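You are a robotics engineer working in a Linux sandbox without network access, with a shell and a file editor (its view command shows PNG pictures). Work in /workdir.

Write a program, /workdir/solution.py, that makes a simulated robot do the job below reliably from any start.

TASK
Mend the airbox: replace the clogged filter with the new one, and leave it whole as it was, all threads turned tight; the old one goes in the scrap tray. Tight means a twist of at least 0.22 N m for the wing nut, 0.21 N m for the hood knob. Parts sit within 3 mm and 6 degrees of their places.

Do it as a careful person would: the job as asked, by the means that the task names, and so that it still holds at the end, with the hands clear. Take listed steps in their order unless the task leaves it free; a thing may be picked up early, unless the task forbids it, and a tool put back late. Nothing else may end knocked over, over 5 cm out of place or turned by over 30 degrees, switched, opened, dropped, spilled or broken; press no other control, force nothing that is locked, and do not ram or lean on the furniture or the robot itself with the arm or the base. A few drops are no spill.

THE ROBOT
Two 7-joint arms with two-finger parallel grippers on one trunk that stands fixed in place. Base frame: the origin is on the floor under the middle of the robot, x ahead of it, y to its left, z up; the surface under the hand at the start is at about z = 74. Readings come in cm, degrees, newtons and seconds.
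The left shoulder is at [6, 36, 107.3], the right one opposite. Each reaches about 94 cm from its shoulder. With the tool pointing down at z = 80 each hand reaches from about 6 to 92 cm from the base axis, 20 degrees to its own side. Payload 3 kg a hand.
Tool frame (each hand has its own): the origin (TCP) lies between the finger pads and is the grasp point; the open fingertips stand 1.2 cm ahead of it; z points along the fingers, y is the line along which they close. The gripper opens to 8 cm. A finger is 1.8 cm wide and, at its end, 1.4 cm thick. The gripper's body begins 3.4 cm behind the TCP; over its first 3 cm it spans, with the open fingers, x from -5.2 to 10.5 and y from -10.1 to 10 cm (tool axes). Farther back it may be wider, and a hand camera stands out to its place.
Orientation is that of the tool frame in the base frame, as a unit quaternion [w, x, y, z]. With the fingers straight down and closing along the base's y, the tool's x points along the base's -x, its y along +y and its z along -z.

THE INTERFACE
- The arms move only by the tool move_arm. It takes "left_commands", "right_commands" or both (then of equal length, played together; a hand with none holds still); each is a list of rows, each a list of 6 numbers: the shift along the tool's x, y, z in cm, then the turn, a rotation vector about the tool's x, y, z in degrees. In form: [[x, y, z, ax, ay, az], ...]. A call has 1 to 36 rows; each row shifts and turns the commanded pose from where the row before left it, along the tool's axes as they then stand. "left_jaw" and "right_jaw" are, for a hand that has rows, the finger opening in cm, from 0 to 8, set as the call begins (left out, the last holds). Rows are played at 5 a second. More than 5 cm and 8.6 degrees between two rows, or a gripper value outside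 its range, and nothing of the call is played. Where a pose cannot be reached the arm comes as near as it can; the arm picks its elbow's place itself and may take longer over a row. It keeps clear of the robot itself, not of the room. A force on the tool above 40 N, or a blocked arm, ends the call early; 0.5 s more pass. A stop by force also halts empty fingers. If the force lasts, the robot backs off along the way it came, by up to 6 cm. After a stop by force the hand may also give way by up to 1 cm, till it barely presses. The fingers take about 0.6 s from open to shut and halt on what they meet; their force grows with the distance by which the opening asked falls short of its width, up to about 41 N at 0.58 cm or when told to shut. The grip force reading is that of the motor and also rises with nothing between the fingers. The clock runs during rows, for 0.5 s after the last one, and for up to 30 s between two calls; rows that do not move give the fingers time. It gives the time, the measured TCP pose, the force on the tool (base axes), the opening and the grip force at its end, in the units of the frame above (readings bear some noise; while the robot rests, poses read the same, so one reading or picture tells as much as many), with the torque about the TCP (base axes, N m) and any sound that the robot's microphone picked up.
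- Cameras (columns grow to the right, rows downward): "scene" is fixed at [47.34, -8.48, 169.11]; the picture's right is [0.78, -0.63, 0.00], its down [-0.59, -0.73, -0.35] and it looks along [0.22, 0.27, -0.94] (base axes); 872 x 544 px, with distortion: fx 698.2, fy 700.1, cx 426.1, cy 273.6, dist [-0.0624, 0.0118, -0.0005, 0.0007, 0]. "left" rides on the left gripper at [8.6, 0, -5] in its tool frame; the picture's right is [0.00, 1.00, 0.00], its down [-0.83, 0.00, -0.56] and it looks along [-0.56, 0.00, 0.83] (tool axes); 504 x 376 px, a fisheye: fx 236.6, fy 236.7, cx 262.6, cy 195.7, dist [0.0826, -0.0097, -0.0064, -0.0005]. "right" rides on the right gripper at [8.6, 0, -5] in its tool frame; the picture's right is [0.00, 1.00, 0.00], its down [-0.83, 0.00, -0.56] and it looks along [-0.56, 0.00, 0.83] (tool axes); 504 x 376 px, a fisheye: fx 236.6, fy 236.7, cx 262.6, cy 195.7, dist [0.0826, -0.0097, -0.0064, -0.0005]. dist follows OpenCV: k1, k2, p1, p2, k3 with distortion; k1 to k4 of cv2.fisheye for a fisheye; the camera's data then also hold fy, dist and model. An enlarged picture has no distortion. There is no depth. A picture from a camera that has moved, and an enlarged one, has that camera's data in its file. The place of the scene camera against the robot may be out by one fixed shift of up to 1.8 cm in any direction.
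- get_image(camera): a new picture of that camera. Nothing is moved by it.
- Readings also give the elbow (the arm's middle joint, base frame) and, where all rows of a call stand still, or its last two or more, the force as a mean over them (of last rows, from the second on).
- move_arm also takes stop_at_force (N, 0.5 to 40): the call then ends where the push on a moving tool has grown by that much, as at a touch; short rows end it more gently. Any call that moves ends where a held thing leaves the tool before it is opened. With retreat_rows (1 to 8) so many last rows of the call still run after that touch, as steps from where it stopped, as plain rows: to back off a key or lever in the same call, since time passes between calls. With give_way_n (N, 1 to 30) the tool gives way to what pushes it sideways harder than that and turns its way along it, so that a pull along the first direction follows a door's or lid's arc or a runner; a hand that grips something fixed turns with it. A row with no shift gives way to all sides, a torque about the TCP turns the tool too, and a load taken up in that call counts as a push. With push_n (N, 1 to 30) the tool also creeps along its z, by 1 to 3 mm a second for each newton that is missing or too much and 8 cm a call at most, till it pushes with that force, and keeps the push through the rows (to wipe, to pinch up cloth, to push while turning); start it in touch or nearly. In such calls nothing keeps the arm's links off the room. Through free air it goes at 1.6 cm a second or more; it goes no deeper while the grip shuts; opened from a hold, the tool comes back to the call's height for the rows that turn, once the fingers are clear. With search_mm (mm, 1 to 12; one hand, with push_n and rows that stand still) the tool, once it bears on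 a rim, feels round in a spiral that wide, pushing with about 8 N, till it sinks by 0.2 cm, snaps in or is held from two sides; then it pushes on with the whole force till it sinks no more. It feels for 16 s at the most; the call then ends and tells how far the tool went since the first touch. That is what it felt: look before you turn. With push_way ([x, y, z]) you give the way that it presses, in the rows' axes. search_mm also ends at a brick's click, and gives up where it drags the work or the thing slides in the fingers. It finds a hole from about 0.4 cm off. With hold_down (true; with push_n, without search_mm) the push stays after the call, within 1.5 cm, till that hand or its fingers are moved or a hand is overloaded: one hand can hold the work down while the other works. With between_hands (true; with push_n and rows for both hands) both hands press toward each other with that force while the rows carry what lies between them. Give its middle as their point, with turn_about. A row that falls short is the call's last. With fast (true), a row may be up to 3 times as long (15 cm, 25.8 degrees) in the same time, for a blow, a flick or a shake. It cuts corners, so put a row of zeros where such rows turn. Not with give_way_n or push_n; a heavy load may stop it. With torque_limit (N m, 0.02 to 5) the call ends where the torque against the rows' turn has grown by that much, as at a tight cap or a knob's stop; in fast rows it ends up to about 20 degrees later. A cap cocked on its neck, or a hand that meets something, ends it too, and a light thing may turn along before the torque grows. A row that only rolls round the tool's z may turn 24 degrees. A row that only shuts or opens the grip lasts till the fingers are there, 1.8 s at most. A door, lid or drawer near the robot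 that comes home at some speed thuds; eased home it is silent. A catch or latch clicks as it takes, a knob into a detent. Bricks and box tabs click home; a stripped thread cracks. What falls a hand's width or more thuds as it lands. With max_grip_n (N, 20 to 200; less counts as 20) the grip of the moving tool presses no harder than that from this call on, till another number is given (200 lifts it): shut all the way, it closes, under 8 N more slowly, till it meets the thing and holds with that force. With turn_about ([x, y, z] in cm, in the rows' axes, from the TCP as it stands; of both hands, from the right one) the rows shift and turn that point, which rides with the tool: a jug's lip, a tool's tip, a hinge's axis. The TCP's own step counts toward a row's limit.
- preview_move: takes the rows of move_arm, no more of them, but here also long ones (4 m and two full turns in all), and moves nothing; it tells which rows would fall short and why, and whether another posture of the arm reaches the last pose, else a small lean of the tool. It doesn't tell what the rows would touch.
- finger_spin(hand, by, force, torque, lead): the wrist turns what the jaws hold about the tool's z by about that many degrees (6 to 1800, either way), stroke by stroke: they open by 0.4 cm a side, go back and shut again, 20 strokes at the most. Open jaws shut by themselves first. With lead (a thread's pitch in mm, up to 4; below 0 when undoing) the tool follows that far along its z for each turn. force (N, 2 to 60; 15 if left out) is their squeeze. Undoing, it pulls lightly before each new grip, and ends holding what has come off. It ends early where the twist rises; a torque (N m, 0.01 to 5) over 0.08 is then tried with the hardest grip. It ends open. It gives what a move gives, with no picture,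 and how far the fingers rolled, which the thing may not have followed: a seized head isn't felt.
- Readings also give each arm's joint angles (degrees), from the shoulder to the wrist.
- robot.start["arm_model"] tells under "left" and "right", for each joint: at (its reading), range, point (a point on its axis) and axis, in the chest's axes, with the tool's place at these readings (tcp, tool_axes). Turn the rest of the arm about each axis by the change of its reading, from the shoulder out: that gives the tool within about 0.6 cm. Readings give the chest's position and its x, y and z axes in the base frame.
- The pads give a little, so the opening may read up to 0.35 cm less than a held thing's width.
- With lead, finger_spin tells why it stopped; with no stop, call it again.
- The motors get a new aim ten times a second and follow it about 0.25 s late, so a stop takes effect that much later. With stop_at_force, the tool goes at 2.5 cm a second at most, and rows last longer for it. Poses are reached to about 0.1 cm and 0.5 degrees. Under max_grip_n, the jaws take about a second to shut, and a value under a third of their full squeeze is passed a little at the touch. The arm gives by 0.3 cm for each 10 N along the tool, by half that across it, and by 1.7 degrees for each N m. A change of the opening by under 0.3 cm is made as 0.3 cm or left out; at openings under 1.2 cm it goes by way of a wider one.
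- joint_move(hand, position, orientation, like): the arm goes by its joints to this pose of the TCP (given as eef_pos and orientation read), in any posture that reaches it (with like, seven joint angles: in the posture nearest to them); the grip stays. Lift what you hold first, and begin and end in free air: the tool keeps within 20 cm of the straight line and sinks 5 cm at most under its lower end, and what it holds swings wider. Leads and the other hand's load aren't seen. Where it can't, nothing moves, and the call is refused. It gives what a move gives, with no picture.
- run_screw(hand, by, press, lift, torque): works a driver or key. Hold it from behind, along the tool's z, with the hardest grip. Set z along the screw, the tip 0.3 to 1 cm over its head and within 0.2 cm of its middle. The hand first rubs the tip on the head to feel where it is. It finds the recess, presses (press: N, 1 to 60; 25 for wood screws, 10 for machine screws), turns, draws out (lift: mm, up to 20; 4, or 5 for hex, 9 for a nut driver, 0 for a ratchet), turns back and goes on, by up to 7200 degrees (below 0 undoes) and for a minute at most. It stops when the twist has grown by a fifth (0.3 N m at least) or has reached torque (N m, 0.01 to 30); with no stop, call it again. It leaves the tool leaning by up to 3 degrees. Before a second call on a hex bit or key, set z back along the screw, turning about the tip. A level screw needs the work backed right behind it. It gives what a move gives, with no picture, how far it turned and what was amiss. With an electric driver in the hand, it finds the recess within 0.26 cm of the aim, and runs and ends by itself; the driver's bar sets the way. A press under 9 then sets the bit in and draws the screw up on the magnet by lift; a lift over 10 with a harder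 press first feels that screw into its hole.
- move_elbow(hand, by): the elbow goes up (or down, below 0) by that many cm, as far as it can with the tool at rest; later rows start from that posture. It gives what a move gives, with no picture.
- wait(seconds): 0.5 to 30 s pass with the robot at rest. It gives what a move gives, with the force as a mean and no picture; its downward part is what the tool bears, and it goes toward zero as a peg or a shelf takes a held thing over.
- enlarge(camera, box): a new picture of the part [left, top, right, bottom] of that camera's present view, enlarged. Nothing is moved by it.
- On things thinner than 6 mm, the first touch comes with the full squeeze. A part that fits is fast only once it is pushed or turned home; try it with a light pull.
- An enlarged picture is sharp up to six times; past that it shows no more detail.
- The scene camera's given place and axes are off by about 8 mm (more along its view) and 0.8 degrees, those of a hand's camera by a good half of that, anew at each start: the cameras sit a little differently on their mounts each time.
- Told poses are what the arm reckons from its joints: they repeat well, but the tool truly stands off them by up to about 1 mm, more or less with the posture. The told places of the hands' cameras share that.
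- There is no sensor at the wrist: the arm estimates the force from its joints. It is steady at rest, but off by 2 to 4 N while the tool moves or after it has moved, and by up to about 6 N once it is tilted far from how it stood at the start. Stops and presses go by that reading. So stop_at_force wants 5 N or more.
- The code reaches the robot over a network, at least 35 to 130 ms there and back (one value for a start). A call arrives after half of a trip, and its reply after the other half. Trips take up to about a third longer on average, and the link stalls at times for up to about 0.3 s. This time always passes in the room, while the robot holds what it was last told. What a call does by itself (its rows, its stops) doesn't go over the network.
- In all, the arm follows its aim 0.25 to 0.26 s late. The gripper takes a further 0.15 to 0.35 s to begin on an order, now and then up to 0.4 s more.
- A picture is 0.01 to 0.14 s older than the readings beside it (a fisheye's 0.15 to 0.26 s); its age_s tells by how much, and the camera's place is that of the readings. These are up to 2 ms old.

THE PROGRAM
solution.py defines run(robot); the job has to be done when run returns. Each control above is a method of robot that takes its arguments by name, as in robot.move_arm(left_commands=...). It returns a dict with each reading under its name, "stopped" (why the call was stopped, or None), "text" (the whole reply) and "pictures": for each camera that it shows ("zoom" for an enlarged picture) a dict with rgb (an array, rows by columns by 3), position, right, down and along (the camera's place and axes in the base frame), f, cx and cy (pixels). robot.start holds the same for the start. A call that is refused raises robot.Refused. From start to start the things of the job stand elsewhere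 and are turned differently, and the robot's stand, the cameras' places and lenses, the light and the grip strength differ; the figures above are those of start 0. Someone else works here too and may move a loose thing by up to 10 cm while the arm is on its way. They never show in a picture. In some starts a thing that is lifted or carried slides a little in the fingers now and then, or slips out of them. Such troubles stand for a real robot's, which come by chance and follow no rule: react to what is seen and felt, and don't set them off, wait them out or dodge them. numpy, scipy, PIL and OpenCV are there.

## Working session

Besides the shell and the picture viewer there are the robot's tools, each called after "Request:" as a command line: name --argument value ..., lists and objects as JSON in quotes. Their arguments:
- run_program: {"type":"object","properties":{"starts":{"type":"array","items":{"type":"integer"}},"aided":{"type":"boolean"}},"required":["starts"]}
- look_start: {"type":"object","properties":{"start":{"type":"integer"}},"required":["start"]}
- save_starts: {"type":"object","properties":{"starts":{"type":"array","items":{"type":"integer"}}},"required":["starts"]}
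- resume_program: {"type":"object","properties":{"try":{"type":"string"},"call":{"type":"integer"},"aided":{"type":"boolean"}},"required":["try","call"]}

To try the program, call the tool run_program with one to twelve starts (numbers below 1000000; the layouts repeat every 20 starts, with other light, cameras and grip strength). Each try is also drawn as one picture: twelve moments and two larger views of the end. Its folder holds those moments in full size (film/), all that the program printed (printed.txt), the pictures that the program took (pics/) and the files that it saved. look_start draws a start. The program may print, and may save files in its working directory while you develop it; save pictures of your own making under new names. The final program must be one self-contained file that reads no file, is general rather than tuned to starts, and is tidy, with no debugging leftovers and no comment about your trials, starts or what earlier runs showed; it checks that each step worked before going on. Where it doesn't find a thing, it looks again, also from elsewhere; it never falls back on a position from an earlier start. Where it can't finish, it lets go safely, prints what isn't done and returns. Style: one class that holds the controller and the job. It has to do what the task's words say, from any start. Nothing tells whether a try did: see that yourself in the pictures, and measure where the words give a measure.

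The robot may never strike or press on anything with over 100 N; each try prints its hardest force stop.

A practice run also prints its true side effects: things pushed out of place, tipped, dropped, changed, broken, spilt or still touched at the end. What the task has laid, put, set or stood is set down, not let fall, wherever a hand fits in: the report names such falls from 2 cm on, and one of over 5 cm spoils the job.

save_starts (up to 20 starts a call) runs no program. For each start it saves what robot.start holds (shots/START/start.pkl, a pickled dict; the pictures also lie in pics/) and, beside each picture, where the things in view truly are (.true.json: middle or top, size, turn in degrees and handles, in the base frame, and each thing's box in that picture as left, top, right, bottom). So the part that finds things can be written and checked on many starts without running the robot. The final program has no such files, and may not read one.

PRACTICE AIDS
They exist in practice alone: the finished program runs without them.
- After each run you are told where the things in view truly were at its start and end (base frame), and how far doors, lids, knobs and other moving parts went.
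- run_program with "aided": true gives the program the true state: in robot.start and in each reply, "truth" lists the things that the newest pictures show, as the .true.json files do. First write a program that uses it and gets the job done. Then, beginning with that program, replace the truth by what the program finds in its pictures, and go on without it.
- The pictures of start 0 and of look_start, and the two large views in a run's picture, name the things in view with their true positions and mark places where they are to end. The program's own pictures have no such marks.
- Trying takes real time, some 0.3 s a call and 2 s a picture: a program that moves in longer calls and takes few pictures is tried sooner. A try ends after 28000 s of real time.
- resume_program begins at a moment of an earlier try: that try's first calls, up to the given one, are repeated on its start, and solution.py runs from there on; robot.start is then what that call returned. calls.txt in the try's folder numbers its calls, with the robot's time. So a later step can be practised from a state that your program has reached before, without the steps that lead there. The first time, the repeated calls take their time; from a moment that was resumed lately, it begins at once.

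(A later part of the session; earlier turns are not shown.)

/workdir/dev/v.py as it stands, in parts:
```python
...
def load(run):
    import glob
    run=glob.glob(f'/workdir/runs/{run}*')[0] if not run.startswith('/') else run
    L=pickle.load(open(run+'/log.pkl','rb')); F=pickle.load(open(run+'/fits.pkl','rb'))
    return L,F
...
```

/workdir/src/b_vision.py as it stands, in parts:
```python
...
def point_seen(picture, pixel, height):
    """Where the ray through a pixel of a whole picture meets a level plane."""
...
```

View /tmp/m.png

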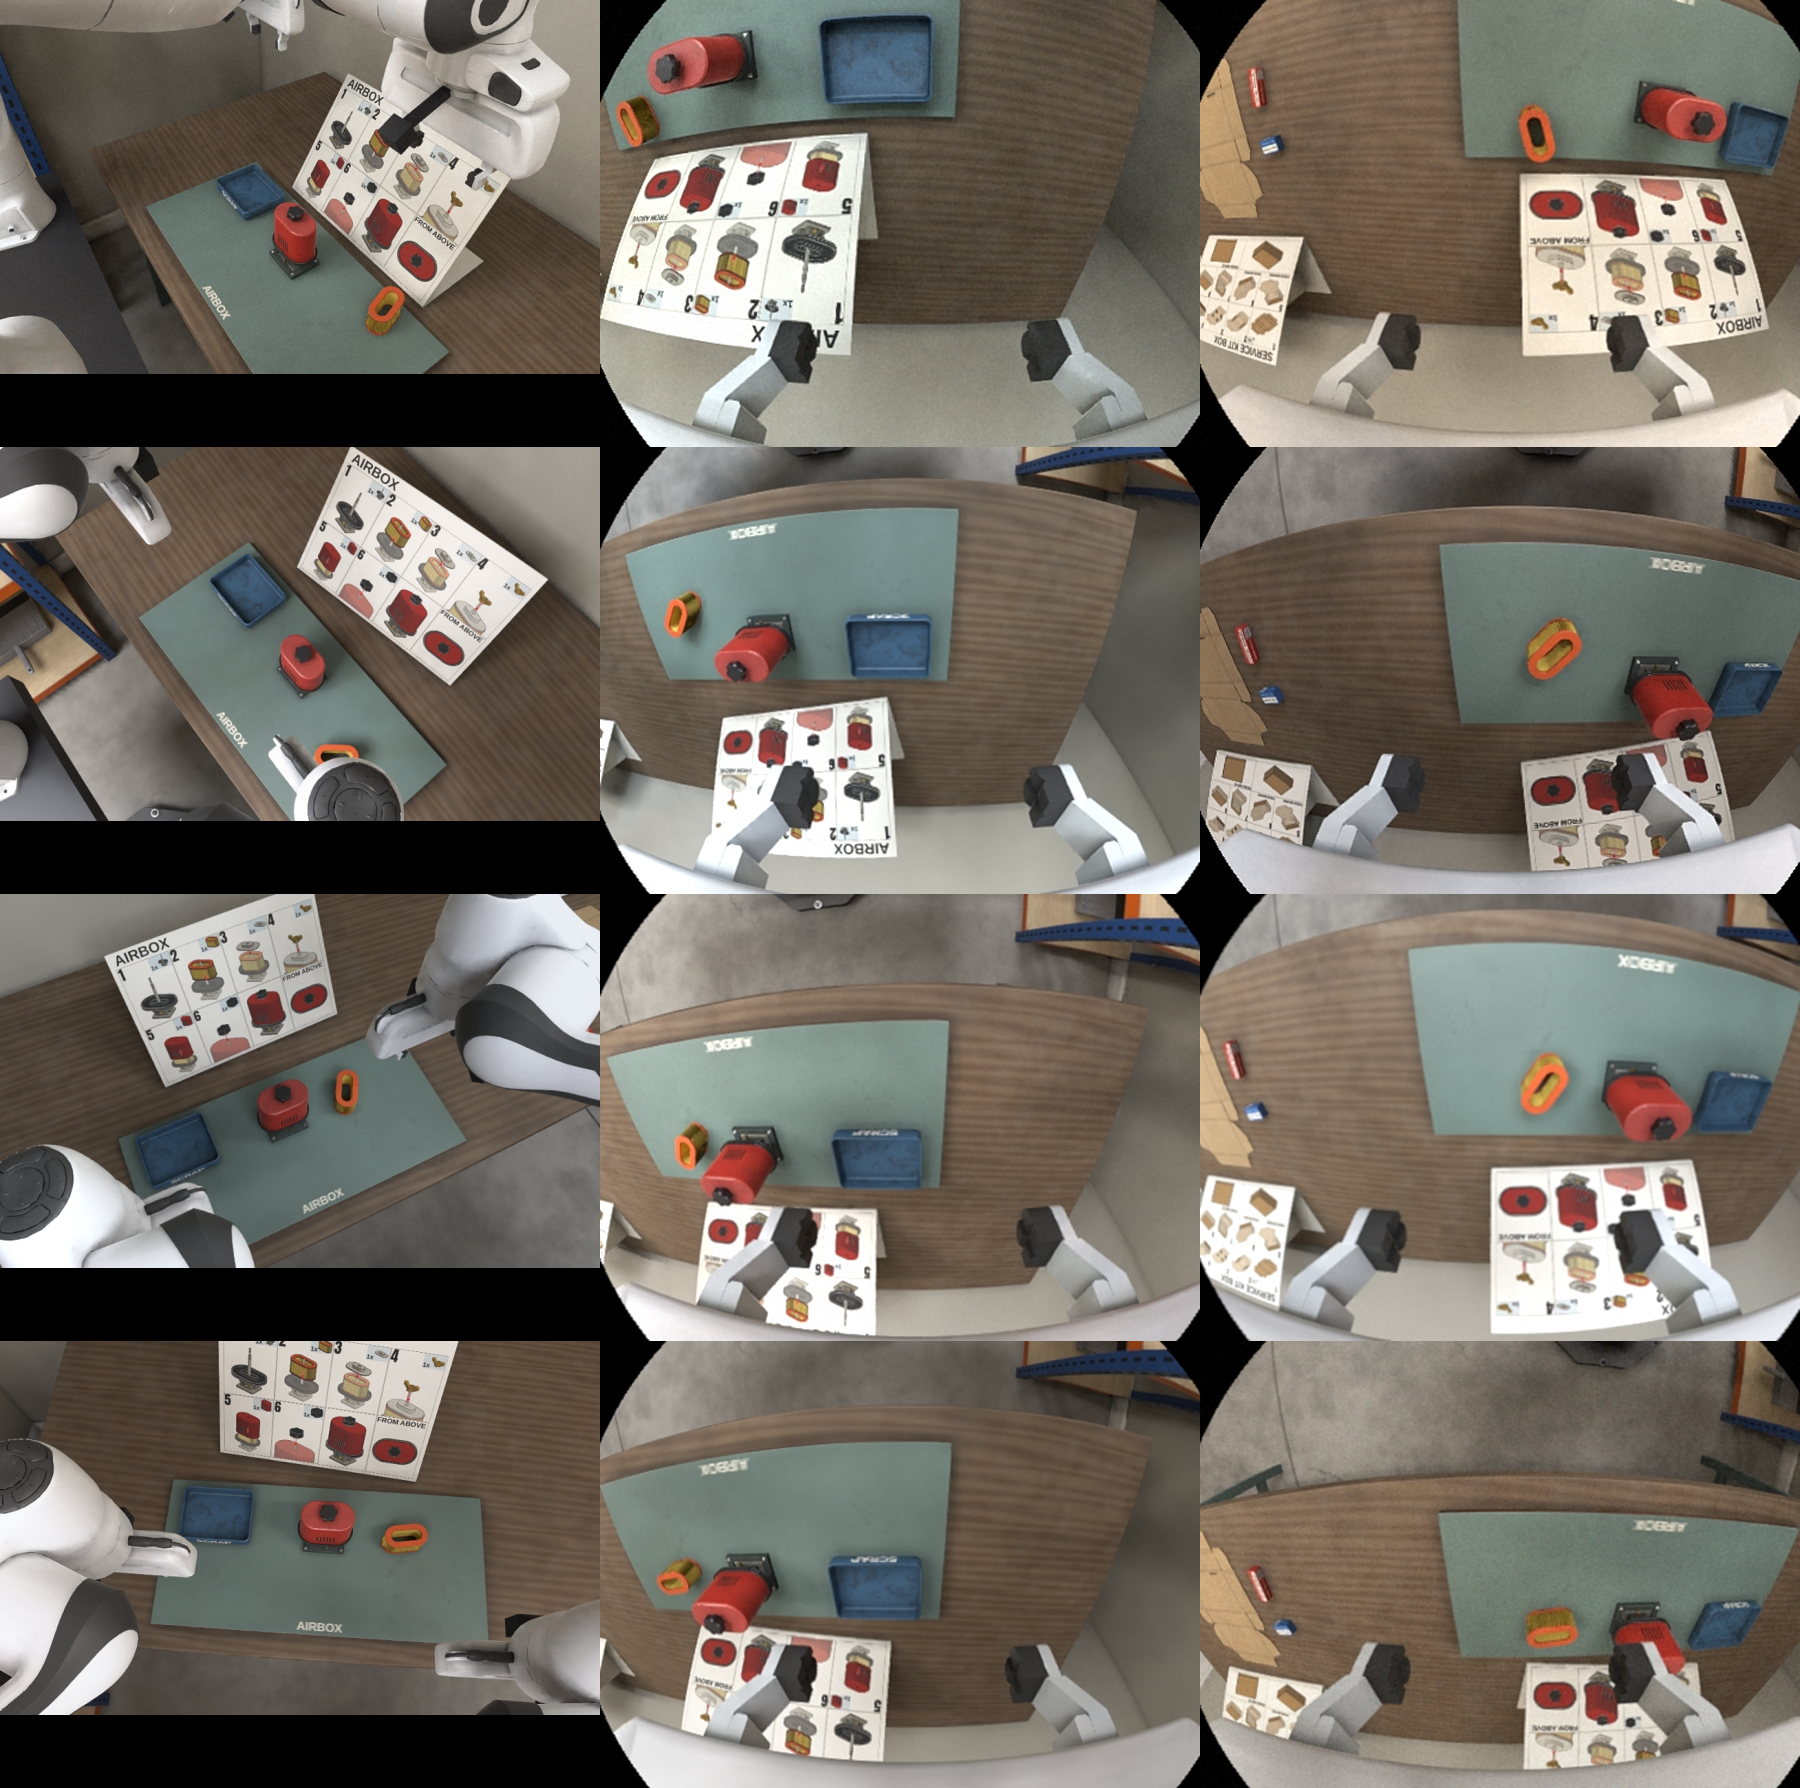

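```bash
cd /workdir; cat > solution.py <<'E'
import numpy as np
def run(robot):
    r=robot.wait(seconds=.5)
    def p(t,r): print(t,[(h,r[h+'_eef_pos'],r[h+'_elbow'],r[h+'_joint angles']) for h in ('left','right')])
    p('start',r)
    robot.get_image(camera='left'); robot.get_image(camera='scene')
    r=robot.move_elbow(hand='left',by=10); p('up',r); print(r['text'][:300])
    r=robot.move_elbow(hand='left',by=10); p('up',r); print(r['text'][:300])
    robot.get_image(camera='scene')
E
python3 - <<'E'
exec(open('/workdir/dev/v.py').read())
for s,px in ((0,(420*504/600,25*504/600)),(3,(417*504/600,43*504/600)),(6,(420*504/600,33*504/600))):
    d=pickle.load(open(f'/workdir/shots/{s}/start.pkl','rb')); print(s,point_seen(d['pictures']['left'],px,0), d['left_elbow'])
d=pickle.load(open(f'/workdir/shots/0/start.pkl','rb')); print(point_seen(d['pictures']['scene'],(165,303),0))
for s in range(20):
    d=pickle.load(open(f'/workdir/shots/{s}/start.pkl','rb')); print(s,d['left_eef_pos'],d['left_elbow'],d['left_joint angles'],d['right_elbow'])
E
```

```text
0 [29.   77.26  0.  ] [6.3, 36.0, 140.02]
3 [34.05 70.93  0.  ] [5.4, 35.4, 139.9]
6 [33.05 56.06  0.  ] [11.41, 33.7, 139.4]
[29.   75.76  0.  ]
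0 [54.02, 35.73, 114.47] [6.3, 36.0, 140.02] [0.1, -14.2, 0.2, 123.3, 0.1, 70.9, 0.2] [9.51, -33.69, 139.7]
1 [61.29, 16.2, 110.71] [16.69, 32.5, 137.99] [13.0, 5.5, 7.0, 106.3, -0.8, 68.3, 20.3] [6.19, -35.9, 140.0]
2 [52.24, 22.77, 113.78] [6.12, 34.9, 139.9] [7.4, -14.0, 7.8, 124.0, 2.0, 69.9, 14.4] [3.72, -35.39, 139.88]
3 [51.31, 32.56, 106.55] [5.4, 35.4, 139.9] [-0.1, -15.6, 4.3, 136.5, 1.4, 59.0, 3.4] [16.69, -31.79, 137.9]
4 [54.47, 35.41, 109.1] [7.72, 35.89, 139.91] [0.2, -11.6, 0.4, 128.7, 0.1, 63.0, 0.6] [6.71, -34.92, 139.9]
5 [63.0, 22.08, 112.23] [16.67, 33.59, 138.11] [9.0, 5.0, 4.9, 104.7, -0.5, 70.3, 14.0] [1.5, -35.61, 139.59]
6 [54.23, 16.93, 106.04] [11.41, 33.7, 139.4] [16.9, -4.2, 4.7, 125.2, 0.4, 59.0, 21.3] [-0.7, -35.38, 139.3]
7 [54.4, 15.35, 110.38] [10.89, 33.6, 139.5] [18.1, -5.0, 4.9, 119.5, 0.5, 65.5, 22.8] [5.5, -35.4, 139.9]
8 [61.17, 12.36, 108.87] [17.81, 31.31, 137.42] [18.7, 8.4, 4.8, 105.2, -0.8, 66.4, 23.8] [2.82, -35.6, 139.8]
9 [58.36, 21.43, 111.4] [12.61, 34.0, 139.21] [8.6, -2.4, 6.8, 114.9, 0.3, 67.4, 15.3] [10.91, -35.2, 139.6]
10 [52.57, 33.71, 112.26] [5.11, 35.79, 139.89] [1.0, -16.1, 1.7, 128.5, 0.5, 67.6, 2.4] [13.51, -32.6, 138.91]
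11 [59.98, 26.79, 114.23] [12.79, 34.81, 139.18] [7.1, -2.4, 2.5, 110.8, 0.1, 71.6, 9.7] [5.1, -34.8, 139.91]
12 [57.32, 36.83, 112.68] [9.79, 36.08, 139.7] [-0.7, -8.0, -0.2, 119.4, 0.0, 68.5, -0.9] [10.7, -33.99, 139.6]
13 [58.94, 26.53, 107.2] [13.2, 34.71, 139.1] [7.7, -1.6, 2.4, 120.4, 0.1, 61.3, 10.1] [16.41, -34.11, 138.22]
14 [54.77, 35.99, 106.53] [8.8, 36.02, 139.78] [0.1, -9.7, -0.1, 130.6, 0.0, 59.1, 0.0] [4.6, -35.29, 139.91]
15 [60.22, 25.85, 111.04] [13.6, 34.57, 138.98] [8.2, -0.9, 2.4, 113.7, 0.0, 67.2, 10.6] [10.91, -33.61, 139.51]
16 [60.59, 32.59, 107.29] [14.19, 35.5, 138.9] [3.5, -0.1, 0.1, 118.3, 0.0, 61.8, 3.6] [3.8, -35.1, 139.91]
17 [47.47, 24.1, 108.06] [2.29, 35.29, 139.7] [7.2, -20.8, 8.2, 139.0, 3.2, 61.6, 13.4] [11.59, -33.39, 139.4]
18 [43.84, 26.77, 112.34] [-2.91, 35.8, 138.69] [5.5, -30.3, 7.1, 140.5, 3.8, 69.6, 10.3] [6.41, -34.8, 139.88]
19 [33.26, 4.51, 113.75] [0.81, 39.5, 139.32] [41.9, -25.5, 6.3, 134.7, 2.8, 70.8, 46.6] [9.81, -35.3, 139.69]
```

Request:
resume_program --try "026_start1" --call 52 --aided true

```text
start 1: the program ran to its end; ended at 83 s after 6 calls; force stops 0; side effects: none; picture: runs/027_start1/film.png
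truly, at the start (base frame, cm): new filter middle [55.6, -30.3, 77.7], turned -164.0 degrees; red airbox hood middle [50.0, -10.0, 83.5], turned -90.0 degrees; hood knob middle [50.0, -10.0, 88.4], turned -90.0 degrees; scrap tray top [52.5, 11.5, 75.8], turned -90.0 degrees; scrap tray middle [52.5, 11.5, 76.8], turned -90.0 degrees; airbox leaflet middle [73.0, -11.4, 87.3], turned -89.0 degrees; airbox base middle [50.0, -10.0, 81.9], turned -90.0 degrees
truly, at the end (base frame, cm): new filter middle [55.6, -30.3, 77.7], turned -164.0 degrees; red airbox hood middle [50.0, -10.0, 83.5], turned -90.0 degrees; hood knob middle [50.0, -10.0, 88.4], turned -90.0 degrees; scrap tray top [52.5, 11.5, 75.8], turned -90.0 degrees; scrap tray middle [52.5, 11.5, 76.8], turned -90.0 degrees; airbox base middle [50.0, -10.0, 81.9], turned -90.0 degrees; airbox board middle [45.5, -10.0, 75.2], turned -90.0 degrees; airbox leaflet middle [73.0, -11.4, 87.3], turned -89.0 degrees
start [('left', [52.27, 12.52, 93.06], [23.71, 44.29, 133.5], [-49.4, 31.0, 77.7, 130.4, -40.8, 50.1, -35.1]), ('right', [39.9, -45.14, 107.84], [-6.79, -38.42, 137.3], [1.2, -37.3, -14.8, 151.5, -9.7, 65.1, -6.7])]
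up [('left', [52.24, 12.52, 93.01], [19.71, 36.61, 136.89], [-34.2, 14.4, 61.0, 132.3, -18.5, 42.2, -50.3]), ('right', [39.9, -45.15, 107.84], [-6.79, -38.42, 137.3], [1.2, -37.3, -14.8, 151.5, -9.7, 65.1, -6.7])]
t: 81.8
left_eef_pos: [52.24, 12.52, 93.01]
left_orientation: [0.0, 0.709, 0.705, -0.002]
left_wrist_force: [0.9, -0.6, -0.4]
left_torque: [0.18, 0.08, -0.12]
left_grip_width: 8.0
left_grip_force: 0.0
left_joint angles: [-34.2, 14.4, 61.0, 132.3, -18.5, 42.2, -50.3]
left_elbow: [19.71, 36.61, 136.89
up [('left', [52.25, 12.54, 93.08], [18.39, 34.0, 137.49], [-19.1, 9.8, 45.9, 132.7, -10.4, 41.0, -56.0]), ('right', [39.9, -45.15, 107.83], [-6.79, -38.42, 137.3], [1.2, -37.3, -14.8, 151.5, -9.7, 65.1, -6.7])]
t: 83.0
left_eef_pos: [52.25, 12.54, 93.08]
left_orientation: [0.001, 0.709, 0.705, -0.002]
left_wrist_force: [0.6, -0.6, -1.0]
left_torque: [0.26, 0.2, -0.06]
left_grip_width: 8.0
left_grip_force: 0.0
left_joint angles: [-19.1, 9.8, 45.9, 132.7, -10.4, 41.0, -56.0]
left_elbow: [18.39, 34.0, 137.49]
```

```bash
cd /workdir; ls; ls dev src runs | head -100; wc -l src/*; cat dev/mk.sh
```

```text
__pycache__
dev
pics
runs
shots
solution.py
src
start0
dev:
calib.py
e1.py
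e10.py
e11.py
e12.py
e13.py
e14.py
e15.py
e16.py
e2.py
e3.py
e4.py
e5.py
e6.py
e7.py
e8.py
e9.py
ed.py
fit.py
lg.py
lib0.py
lib1.py
mk.sh
mont.py
shapefit.py
shapes.py
show.py
v.py
vis.py

runs:
002_start4
003_start5
004_start5
005_start5
006_start5
007_start5
008_start5
009_start5
010_start5
011_start5
012_start5
013_start5
014_start5
015_start5
016_start5
017_start5
018_start5
019_start5
020_start10
020_start16
020_start7
021_start5
022_start5
023_start5
025_start16
025_start3
026_start1
026_start10
026_start16
026_start3
027_start1

src:
a_geometry.py
b_vision.py
c_job.py
d_dev.py
  195 src/a_geometry.py
  232 src/b_vision.py
  675 src/c_job.py
   89 src/d_dev.py
 1191 total
#!/bin/bash
# mk.sh final | dev [python lines appended]
cd /workdir
cat src/a_geometry.py src/b_vision.py src/c_job.py > solution.py
if [ "$1" != final ]; then cat src/d_dev.py >> solution.py; shift; for l in "$@"; do echo "$l" >> solution.py; done; fi
python3 -m py_compile solution.py && wc -l solution.py
```

```bash
cd /workdir; cat src/a_geometry.py
```

```text
"""Replace the clogged filter of an airbox.

Each thing is a small polygon model whose outline is fitted to enlarged pictures of the hand cameras. Every step
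begins by looking where its part is, and is repeated until the part is seen where it belongs.

Lengths are in cm and angles in degrees. A pose is a 4 x 4 matrix; the origin of a thing is the middle of its foot.
An aim is (x, y, z, yaw, lean, roll) of a tool: with all angles zero it points down with its camera toward the
robot, and a lean above zero raises the camera. InterruptedError ends one attempt at a step, RuntimeError the job.
"""
import itertools
from types import SimpleNamespace

import cv2
import numpy as np
from numpy.linalg import inv, norm
from scipy.optimize import least_squares
from scipy.spatial import ConvexHull
from scipy.spatial.transform import Rotation


# Poses

def frame(position=(0, 0, 0), yaw=0, pitch=0, roll=0):
    pose = np.eye(4)
    pose[:3, :3] = Rotation.from_euler('ZYX', [yaw, pitch, roll], degrees=True).as_matrix()
    pose[:3, 3] = position
    return pose


def nudge(change):
    """The pose for a shift and a rotation vector."""
    pose = np.eye(4)
    pose[:3, :3] = Rotation.from_rotvec(change[3:], degrees=True).as_matrix()
    pose[:3, 3] = change[:3]
    return pose


def offset(start, end):
    """The shift and rotation vector from one pose to another, in the axes of the first."""
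    step = inv(start) @ end
    return np.r_[step[:3, 3], Rotation.from_matrix(step[:3, :3]).as_rotvec(degrees=True)]


def changed(pose, pivot, change):
    """A pose, shifted and turned in the axes of a pivot."""
    return pivot @ nudge(change) @ inv(pivot) @ pose


def apply(pose, points):
    return points @ pose[:3, :3].T + pose[:3, 3]


def wrap(angle, period=360):
    return (angle + period / 2) % period - period / 2


def yaw_of(pose):
    return np.degrees(np.arctan2(pose[1, 0], pose[0, 0]))


def tilt_of(pose):
    return np.degrees(np.arccos(np.clip(pose[2, 2], -1, 1)))


def tool_pose(aim):
    return frame(aim[:3], *aim[3:]) @ frame(pitch=180)


def aim_of(pose, near_yaw):
    yaw, lean, roll = Rotation.from_matrix(pose[:3, :3] * [-1, 1, -1]).as_euler('ZYX', degrees=True)
    return np.r_[pose[:3, 3], near_yaw + wrap(yaw - near_yaw), lean, roll]


def at_height(aim, height):
    return np.r_[aim[:2], height, aim[3:]]


# Shapes, each made of lofts: closed stacks of rings with equally many corners

def oval(half, profile, steps=12, wide=0):
    """Rings of arcs whose centres lie at x = +-half and y = +-wide, one for each (radius, z)."""
    turn = np.linspace(-np.pi / 2, np.pi / 2, steps + 1)
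    side = np.repeat([1, -1], steps + 1)
    cos, sin = side * np.tile(np.cos(turn), 2), side * np.tile(np.sin(turn), 2)
    return np.array([np.c_[(r > 0) * half * side + r * cos, (r > 0) * wide * np.sign(sin) + r * sin, z + 0 * cos]
                     for r, z in profile])


def star(lobe, count, profile):
    """Rings that repeat the (angle, radius) corners of one lobe, one for each (scale, z)."""
    turn = np.radians([angle + 360 * k / count for k in range(count) for angle, _ in lobe])
    ring = np.c_[np.cos(turn), np.sin(turn)] * np.array([[radius] for _, radius in lobe] * count)
    return np.array([np.c_[scale * ring, np.full(len(ring), z)] for scale, z in profile])


def slab(corners, half):
    """A polygon of (y, z) corners, drawn out to x = +-half."""
    corners = np.array(corners, float)
    middle = corners.mean(0)
    return np.array([np.insert(middle + scale * (corners - middle), 0, x, axis=1)
                     for scale, x in ((0, half), (1, half), (1, -half), (0, -half))])


def make_shape(*lofts):
    """Faces, edges (each with the normals on its two sides) and surface points of some lofts."""
    quads, normals, areas, edges, sides = [], [], [], [], []
    for ring in lofts:
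        beside, above = np.roll(ring, -1, 1), np.roll(ring, -1, 0)
        quad = np.stack([ring, beside, np.roll(beside, -1, 0), above], 2)
        normal = np.cross(quad[:, :, 2] - quad[:, :, 0], quad[:, :, 3] - quad[:, :, 1])
        if np.sum(normal * ring) < 0:
            quad, normal = quad[:, :, ::-1], -normal
        area = norm(normal, axis=2)
        real = area > 1e-7
        normal = normal / np.maximum(area, 1e-9)[..., None]
        filled = np.where(real[..., None], normal, np.roll(normal, -1, 1))
        quads.append(quad[real])
        normals.append(normal[real])
        areas.append(area[real])
        edges += [np.stack([ring, end], 2).reshape(-1, 2, 3) for end in (beside, above)]
        sides += [np.stack([n, np.roll(n, 1, axis)], 2).reshape(-1, 2, 3) for axis, n in enumerate((normal, filled))]
    quads, normals, areas, edges, sides = map(np.concatenate, (quads, normals, areas, edges, sides))
    bend = (sides[:, 0] * sides[:, 1]).sum(1)
    keep = (norm(sides, axis=2).min(1) > 0.5) & (norm(edges[:, 1] - edges[:, 0], axis=1) > 1e-6) & (bend < 0.9999)
    points = np.vstack([edges[keep, 0] * (1 - k) + edges[keep, 1] * k for k in np.linspace(0, 1, 7)])
    hull = points[ConvexHull(points).vertices]
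    centre = np.average(quads.mean(1), axis=0, weights=areas)
    return SimpleNamespace(quads=quads, normals=normals, edges=edges[keep], sides=sides[keep], sharp=bend[keep] < 0.8,
                           points=points[np.unique(np.round(points / 0.7), axis=0, return_index=True)[1]],
                           hull=hull, centre=centre, radius=norm(hull - centre, axis=1).max())


def resting_poses(shape):
    """The different ways in which a shape can lie on the plane z = 0, with its centre over the origin."""
    hull, poses = ConvexHull(shape.hull), []
    for corners, plane in zip(shape.hull[hull.simplices], hull.equations):
        down, height = plane[:3], -plane[:3] @ shape.centre - plane[3]
        shares = np.linalg.lstsq(corners.T - shape.centre[:, None], down, rcond=None)[0]
        pose = np.eye(4)
        pose[:3, :3] = Rotation.align_vectors([0, 0, -1], down)[0].as_matrix()
        pose[:3, 3] = [0, 0, height] - pose[:3, :3] @ shape.centre
        if shares.min() > -1e-6:
            poses.append((height, pose))
    distinct = []
    for _, pose in sorted(poses, key=lambda entry: entry[0]):
        if all(abs(tilt_of(pose) - tilt_of(other)) > 15 for other in distinct):
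            distinct.append(pose)
    return distinct


def lowest(shape, pose):
    return apply(pose, shape.hull)[:, 2].min()


def highest(shape, pose):
    return apply(pose, shape.hull)[:, 2].max()


WING = slab([(0.6, 0.02), (1.7, 0.75), (1.7, 1.42), (1.06, 1.42), (0.6, 0.6)], 0.19)
NUT = make_shape(oval(0, [(0.77, 0), (0.77, 0.78), (0.44, 0.78), (0.44, 0)]), WING, WING * [-1, -1, 1])
KNOB = make_shape(star([(-7.5, 1.55), (7.5, 1.55), (22, 1.31), (30, 1.29), (38, 1.31)], 6,
                       [(0, 0.63), (1, 0.63), (1, 1.6), (0.877, 1.8), (0, 1.8)]),
                  oval(0, [(0.9, 0), (0.9, 0.64), (0.25, 0.64), (0.25, 0)]))
HOOD = make_shape(np.r_[oval(1.99, [(2.9, 0), (2.74, 7.685), (2.5, 7.9)]), oval(0, [(0.376, 7.9), (0.376, 7.52)]),
                        oval(1.99, [(2.55, 7.52), (2.7, 0)])])
PLATE = make_shape(np.r_[oval(1.91, [(1.0, 0), (1.0, 0.45), (2.1, 0.45), (2.1, 0.63)]),
                         oval(1.0, [(0.99, 0.63), (0.99, 1.6)]), oval(0, [(0.46, 1.6), (0.46, 0)])])
FILTER = make_shape(oval(1.89, [(2.2, 0), (2.2, 0.24), (2.14, 0.24), (2.14, 4.36), (2.2, 4.36), (2.2, 4.6),
                                (1.09, 4.6), (1.09, 0)]))
BASE = make_shape(oval(2.04, [(0, 3.65), (3.35, 3.65), (3.35, 4.61), (3.09, 4.61), (3.09, 4.2), (0, 4.2)]),
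                  oval(1.94, [(1.04, 4.2), (1.04, 4.45), (0.73, 4.45), (0.73, 4.2)]),
                  oval(0, [(0, 4.2), (0.39, 4.2), (0.39, 10.83), (0.245, 10.83), (0.245, 13), (0, 13)], 8))
TRAY = make_shape(oval(5.9, [(0, 0), (0.9, 0), (1.1, 2.8), (0.7, 2.8), (0.5, 0.4), (0, 0.4)], 9, 4.4))
FINGER = make_shape(slab([(0, 1.2), (1.4, 1.2), (1.6, -0.9), (3.2, -3.4), (1.4, -3.4), (0, -0.9)], 0.9))


def hand_boxes(opening):
    """Middles and half sizes of boxes round the fingers, palm, camera and wrist, in the tool's axes."""
    side = opening / 2 + 0.7
    boxes = np.array([[(0, side, -1.1), (0.9, 0.7, 2.3)], [(0, -side, -1.1), (0.9, 0.7, 2.3)],
                      [(0, 0, -4.2), (2.3, 10.2, 0.8)], [(0, 0, -7.5), (3.2, 10.2, 2.5)],
                      [(6.8, 0, -6.4), (3.8, 2.2, 2.5)], [(0, 0, -16.4), (5.2, 5.2, 10)]])
    return boxes[:, 0], boxes[:, 1]


def hand_corners(opening):
    middles, halves = hand_boxes(opening)
    return np.vstack([middles + halves * signs for signs in itertools.product((-1, 1), repeat=3)])


def hand_gaps(tool, opening, points):
    """How far each of the hand's boxes stays from the nearest of some points."""
    middles, halves = hand_boxes(opening)
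    return (np.abs(apply(inv(tool), points)[:, None] - middles) - halves).max(2).min(0)
```

```bash
cd /workdir; cat src/b_vision.py
```

```text
# Pictures. A body is a (shape, pose) pair; a shot is a picture with its camera's pose and its edges.

def camera_pose(picture):
    left, _, right = np.linalg.svd(np.array([picture['right'], picture['down'], picture['along']]).T)
    pose = frame(picture['position'])
    pose[:3, :3] = left @ right
    return pose


def project(picture, camera, points):
    local = (points - camera[:3, 3]) @ camera[:3, :3]
    if picture.get('model') == 'fisheye':
        across = np.hypot(local[..., 0], local[..., 1]) + 1e-9
        angle = np.arctan2(across, local[..., 2])
        scale = angle * np.polyval([*picture['dist'][::-1], 1], angle ** 2) / across
    else:
        scale = 1 / np.maximum(local[..., 2], 1e-3)
    focal = [picture['f'], picture.get('fy', picture['f'])]
    return local[..., :2] * scale[..., None] * focal + [picture['cx'], picture['cy']]


def point_seen(picture, pixel, height):
    """Where the ray through a pixel of a whole picture meets a level plane."""
    lens = np.array([[picture['f'], 0, picture['cx']], [0, picture['fy'], picture['cy']], [0, 0, 1]])
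    undistort = cv2.fisheye.undistortPoints if picture['model'] == 'fisheye' else cv2.undistortPoints
    camera = camera_pose(picture)
    ray = camera[:3, :3] @ np.r_[undistort(np.array([[pixel]], float), lens, np.array(picture['dist'])).ravel(), 1]
    return camera[:3, 3] + ray * (height - camera[2, 3]) / ray[2]


def red_patches(picture):
    """The middles of the red patches in a picture, first those most surrounded by the green of the board."""
    red, green, blue = np.log(cv2.GaussianBlur(picture['rgb'].astype(np.float32), (0, 0), 1.5) + 12).transpose(2, 0, 1)
    count, labels, stats, middles = cv2.connectedComponentsWithStats(np.uint8((red - green > 0.5)
                                                                              & (blue - green > -0.3)))
    ranked = []
    for label in range(1, count):
        if stats[label, cv2.CC_STAT_AREA] >= 150:
            ring = (cv2.dilate(np.uint8(labels == label), np.ones((41, 41))) > 0) & (labels != label)
            ranked.append((np.mean((red - green)[ring] < -0.04), label))
    return [middles[label] for _, label in sorted(ranked, reverse=True)]


def colour_spots(picture, camera, grid, bodies, thing):
    """Places of a level grid where something of a thing's colour and size stands out, apart from known bodies."""
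    rgb, cell = picture['rgb'], norm(grid[0, 1] - grid[0, 0])
    free = np.uint8(rgb.max(2) > 3)
    for shape, pose in bodies:
        corners = np.clip(project(picture, camera, apply(pose, shape.hull)), -2000, 2000)
        cv2.fillConvexPoly(free, cv2.convexHull(corners.astype(np.int32)), 0)
    pixels = project(picture, camera, grid).astype(np.float32)
    plan = cv2.remap(rgb, pixels, None, cv2.INTER_LINEAR)
    seen = cv2.remap(cv2.erode(free, np.ones((5, 5))), pixels, None, cv2.INTER_NEAREST) > 0
    if not seen.any():
        return []
    plan[~seen] = np.median(plan[seen], axis=0)
    size = thing.shape.radius / cell
    ground = cv2.medianBlur(plan, 2 * int(min(2.5 * size, 70)) + 1)
    answer = cv2.GaussianBlur(seen * (np.log((plan + 20.0) / (ground + 20.0)) @ thing.colour), (0, 0), 0.35 * size)
    spots = []
    while len(spots) < 3 and answer.max() > 0.06:
        row, column = np.unravel_index(answer.argmax(), answer.shape)
        spots.append(grid[row, column])
        cv2.circle(answer, (int(column), int(row)), int(1.3 * size), 0, -1)
    return spots


def make_shot(picture, camera, screens):
    """Screens are bodies that hide things in this picture alone."""
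    image = cv2.GaussianBlur(np.log(picture['rgb'].astype(np.float32) + 25), (0, 0), 1.1)
    grey = image.mean(2, keepdims=True)
    image = np.dstack([grey, 1.5 * (image - grey)])
    dx, dy = cv2.Sobel(image, -1, 1, 0) / 8, cv2.Sobel(image, -1, 0, 1) / 8
    xx, xy, yy = (dx * dx).sum(2), (dx * dy).sum(2), (dy * dy).sum(2)
    angle, strength = np.arctan2(2 * xy, xx - yy) / 2, 1e4 * np.sqrt(np.hypot(2 * xy, xx - yy))
    lines = cv2.Canny(np.int16(strength * np.cos(angle)), np.int16(strength * np.sin(angle)), 70, 140, L2gradient=True)
    distances = [cv2.distanceTransform(np.uint8((lines == 0) | (np.cos(2 * angle - k * np.pi / 6) < 0.8)),
                                       cv2.DIST_L2, 3) for k in range(12)]
    return SimpleNamespace(picture=picture, camera=camera, screens=screens, tensor=np.dstack([xx, xy, yy]),
                           distances=np.array(distances), size=np.array(xx.shape[::-1]))


def hidden(eye, points, bodies):
    """Which of the points lie behind a face of one of the bodies."""
    covered = np.zeros(len(points), bool)
    for shape, pose in bodies:
        start = apply(inv(pose), eye)
        rays, quads = apply(inv(pose), points) - start, shape.quads - start
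        depth = (quads[:, 0] * shape.normals).sum(1)
        front = depth < 0
        walls = np.cross(np.roll(quads[front], -1, 1), quads[front]).reshape(-1, 3)
        through = ((rays @ walls.T).reshape(len(rays), front.sum(), 4) > -1e-9).all(2)
        rays = rays * (1 - 0.06 / norm(rays, axis=1, keepdims=True))
        covered |= (through & (rays @ shape.normals[front].T < depth[front])).any(1)
    return covered


def outline(shot, shape, pose, others, gap):
    """Points, `gap` pixels apart, on the edges of a shape that a shot should show; rims count more than creases."""
    eye = shot.camera[:3, 3]
    front = ((apply(inv(pose), eye) - shape.edges[:, :1]) * shape.sides).sum(2) > 0
    rim = front[:, 0] != front[:, 1]
    shown = rim | front.all(1) & shape.sharp
    edges, rim = apply(pose, shape.edges[shown]), rim[shown]
    run = np.diff(project(shot.picture, shot.camera, edges), axis=1)[:, 0]
    lengths = np.minimum(norm(run, axis=1), 800) + 1e-9
    along = np.arange(gap / 2, lengths.sum(), gap)
    index = np.searchsorted(np.cumsum(lengths), along)
    share = ((np.cumsum(lengths)[index] - along) / lengths[index])[:, None]
    points = edges[index, 0] * share + edges[index, 1] * (1 - share)
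    pixels = project(shot.picture, shot.camera, points)
    normals = run[index, ::-1] * [1, -1] / (norm(run[index], axis=1, keepdims=True) + 1e-9)
    seen = (pixels > 3).all(1) & (pixels < shot.size - 4).all(1)
    seen[seen] = ~hidden(eye, points[seen], [(shape, pose), *others, *shot.screens])
    return SimpleNamespace(points=points[seen], pixels=pixels[seen], normals=normals[seen],
                           weights=np.where(rim[index][seen], 1, 0.4),
                           grain=max(1, shot.picture['f'] / norm(apply(pose, shape.centre) - eye) / 50))


def best_change(shots, shape, guess, pivot, others, changes):
    """Of many changes of a pose, the one that brings its outline nearest to like edges, and how near (0 to 1)."""
    turns = Rotation.from_rotvec(changes[:, 3:], degrees=True).as_matrix()
    merit = np.zeros(len(changes))
    for shot in shots:
        line = outline(shot, shape, changed(guess, pivot, changes[0]), others, 10)
        if len(line.points) < 6:
            continue
        points = apply(inv(pivot @ nudge(changes[0])), line.points) @ turns.transpose(0, 2, 1) + changes[:, None, :3]
        pixels = project(shot.picture, inv(pivot) @ shot.camera, points)
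        blur = 2 + 0.12 * np.median(norm(pixels - pixels[0], axis=2))
        columns, rows = np.clip(np.round(pixels).astype(int), 0, shot.size - 1).transpose(2, 0, 1)
        way = np.round(np.arctan2(line.normals[:, 1], line.normals[:, 0]) * 12 / np.pi).astype(int) % 12
        merit += 1 / (1 + (shot.distances[way, rows, columns] / blur) ** 2) @ line.weights / line.weights.sum()
    return merit.max() / len(shots), changes[merit.argmax()]


def edge_misses(shot, line, blur):
    """How far the picture's edge lies from each outline point, the weight of that, and how well all match."""
    if np.sum(line.weights == 1) < 6:
        return np.zeros(len(line.points)), np.zeros(len(line.points)), 0
    blur = blur * line.grain
    steps = np.arange(-int(3 * blur) - 2, int(3 * blur) + 3)
    probes = np.float32(line.pixels[:, None] + steps[:, None] * line.normals[:, None])
    xx, xy, yy = cv2.remap(shot.tensor, probes, None, cv2.INTER_LINEAR).transpose(2, 0, 1)
    nx, ny = line.normals.T[..., None]
    across = xx * nx * nx + 2 * xy * nx * ny + yy * ny * ny
    strength = np.sqrt(np.maximum(across - 4 * (xx + yy - across), 0))
    before, middle, after = strength[:, :-2], strength[:, 1:-1], strength[:, 2:]
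    place = steps[1:-1] + np.clip((after - before) / np.maximum(4 * middle - 2 * before - 2 * after, 1e-9), -0.5, 0.5)
    pull = (middle > before) * (middle >= after) * middle ** 2 / (middle ** 2 + 0.012 ** 2)
    pull = pull * np.exp(-0.5 * (place / blur) ** 2)
    total = pull.sum(1)
    return ((pull * place).sum(1) / (total + 1e-9), line.weights * total / (total + 0.25) / (12 * blur ** 2),
            pull.max(1)[line.weights == 1].mean())


def edge_slopes(shot, line, pivot):
    """How each outline point moves across its edge as the shape shifts and turns in the axes of a pivot."""
    moved = [project(shot.picture, shot.camera, apply(changed(np.eye(4), pivot, 1e-3 * unit), line.points))
             for unit in np.eye(6)]
    return 1e3 * ((np.array(moved) - line.pixels) * line.normals).sum(2).T


def polish(shots, shape, guess, pivot, others, spread, change):
    """Least squares fit of an outline, from a change that is nearly right; gives the match (0 to 1) and the pose."""
    for blur in (5, 3.5, 2.5, 2, 1.5, 1.5):
        stiffness, matches = np.diag(1 / np.square(spread)), []
        push = -stiffness @ change
        for shot in shots:
            line = outline(shot, shape, changed(guess, pivot, change), others, 6)
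            slopes = edge_slopes(shot, line, frame(change[:3] @ pivot[:3, :3].T) @ pivot)
            misses, weights, match = edge_misses(shot, line, blur)
            stiffness += slopes.T @ (slopes * weights[:, None])
            push += slopes.T @ (misses * weights)
            matches.append(match)
        change = change + np.linalg.solve(stiffness, push)
    return np.mean(matches), changed(guess, pivot, change)


def fit(shots, shape, guesses, spread, others, pivot=None):
    """The best match of a shape near any of the guessed poses, and its pose.

    Spread is the likely error of a guess as shift and turn: in the base's axes about the shape's centre, or in
    those of a given pivot.
    """
    chance, span = np.random.default_rng(0), 2.5 * np.array(spread)
    trials = [SimpleNamespace(guess=guess, pivot=frame(apply(guess, shape.centre)) if pivot is None else pivot,
                              change=np.zeros(6)) for guess in guesses]
    for scale, count, keep in ((1, 2000, 12), (0.3, 600, 6), (0.1, 400, 3)):
        for trial in trials:
            steps = np.r_[np.zeros((1, 6)), scale * span * chance.uniform(-1, 1, (count, 6))]
            trial.merit, trial.change = best_change(shots, shape, trial.guess, trial.pivot, others,
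                                                    np.clip(trial.change + steps, -span, span))
        trials = sorted(trials, key=lambda trial: -trial.merit)[:keep]
    return max((polish(shots, shape, trial.guess, trial.pivot, others, spread, trial.change) for trial in trials),
               key=lambda result: result[0])


def hood_screens(pose):
    """What hides parts of the hood on the closed airbox."""
    return [(KNOB, pose @ frame((0, 0, 7.9))), (BASE, pose @ frame((0, 0, -4.2)))]


def calibrate(shots, guess, height_spread):
    """How a camera sits off its told place, and the hood's pose, from shots of the closed airbox from all sides."""
    spread = np.array([0.4, 0.4, 0.4, 0.45, 0.45, 0.45, 2, 2, height_spread, 0.3, 0.3, 5])
    pivot = frame(apply(guess, HOOD.centre))
    seen = [fit([shot], HOOD, [guess], (1, 1, 0.7, 0.5, 0.5, 2), []) for shot in shots]

    def misses(change):
        points = apply(changed(guess, pivot, change[6:]), HOOD.hull[::2])
        return np.concatenate([change / spread] + [
            (project(shot.picture, shot.camera @ nudge(change[:6]), points)
             - project(shot.picture, shot.camera, apply(pose, HOOD.hull[::2]))).ravel() * match / 6
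            for shot, (match, pose) in zip(shots, seen)])

    change = least_squares(misses, np.zeros(12), loss='soft_l1').x
    for blur in (4, 3, 2, 1.5, 1.5):
        stiffness, matches, pose = np.diag(1 / spread ** 2), [], changed(guess, pivot, change[6:])
        push = -stiffness @ change
        for told in shots:
            shot = SimpleNamespace(**{**vars(told), 'camera': told.camera @ nudge(change[:6])})
            line = outline(shot, HOOD, pose, hood_screens(pose), 6)
            slopes = np.c_[-edge_slopes(shot, line, shot.camera), edge_slopes(shot, line, pivot)]
            errors, weights, match = edge_misses(shot, line, blur)
            stiffness += slopes.T @ (slopes * weights[:, None])
            push += slopes.T @ (errors * weights)
            matches.append(match)
        change = change + np.linalg.solve(stiffness, push)
    return np.mean(matches), nudge(change[:6]), changed(guess, pivot, change[6:])
```

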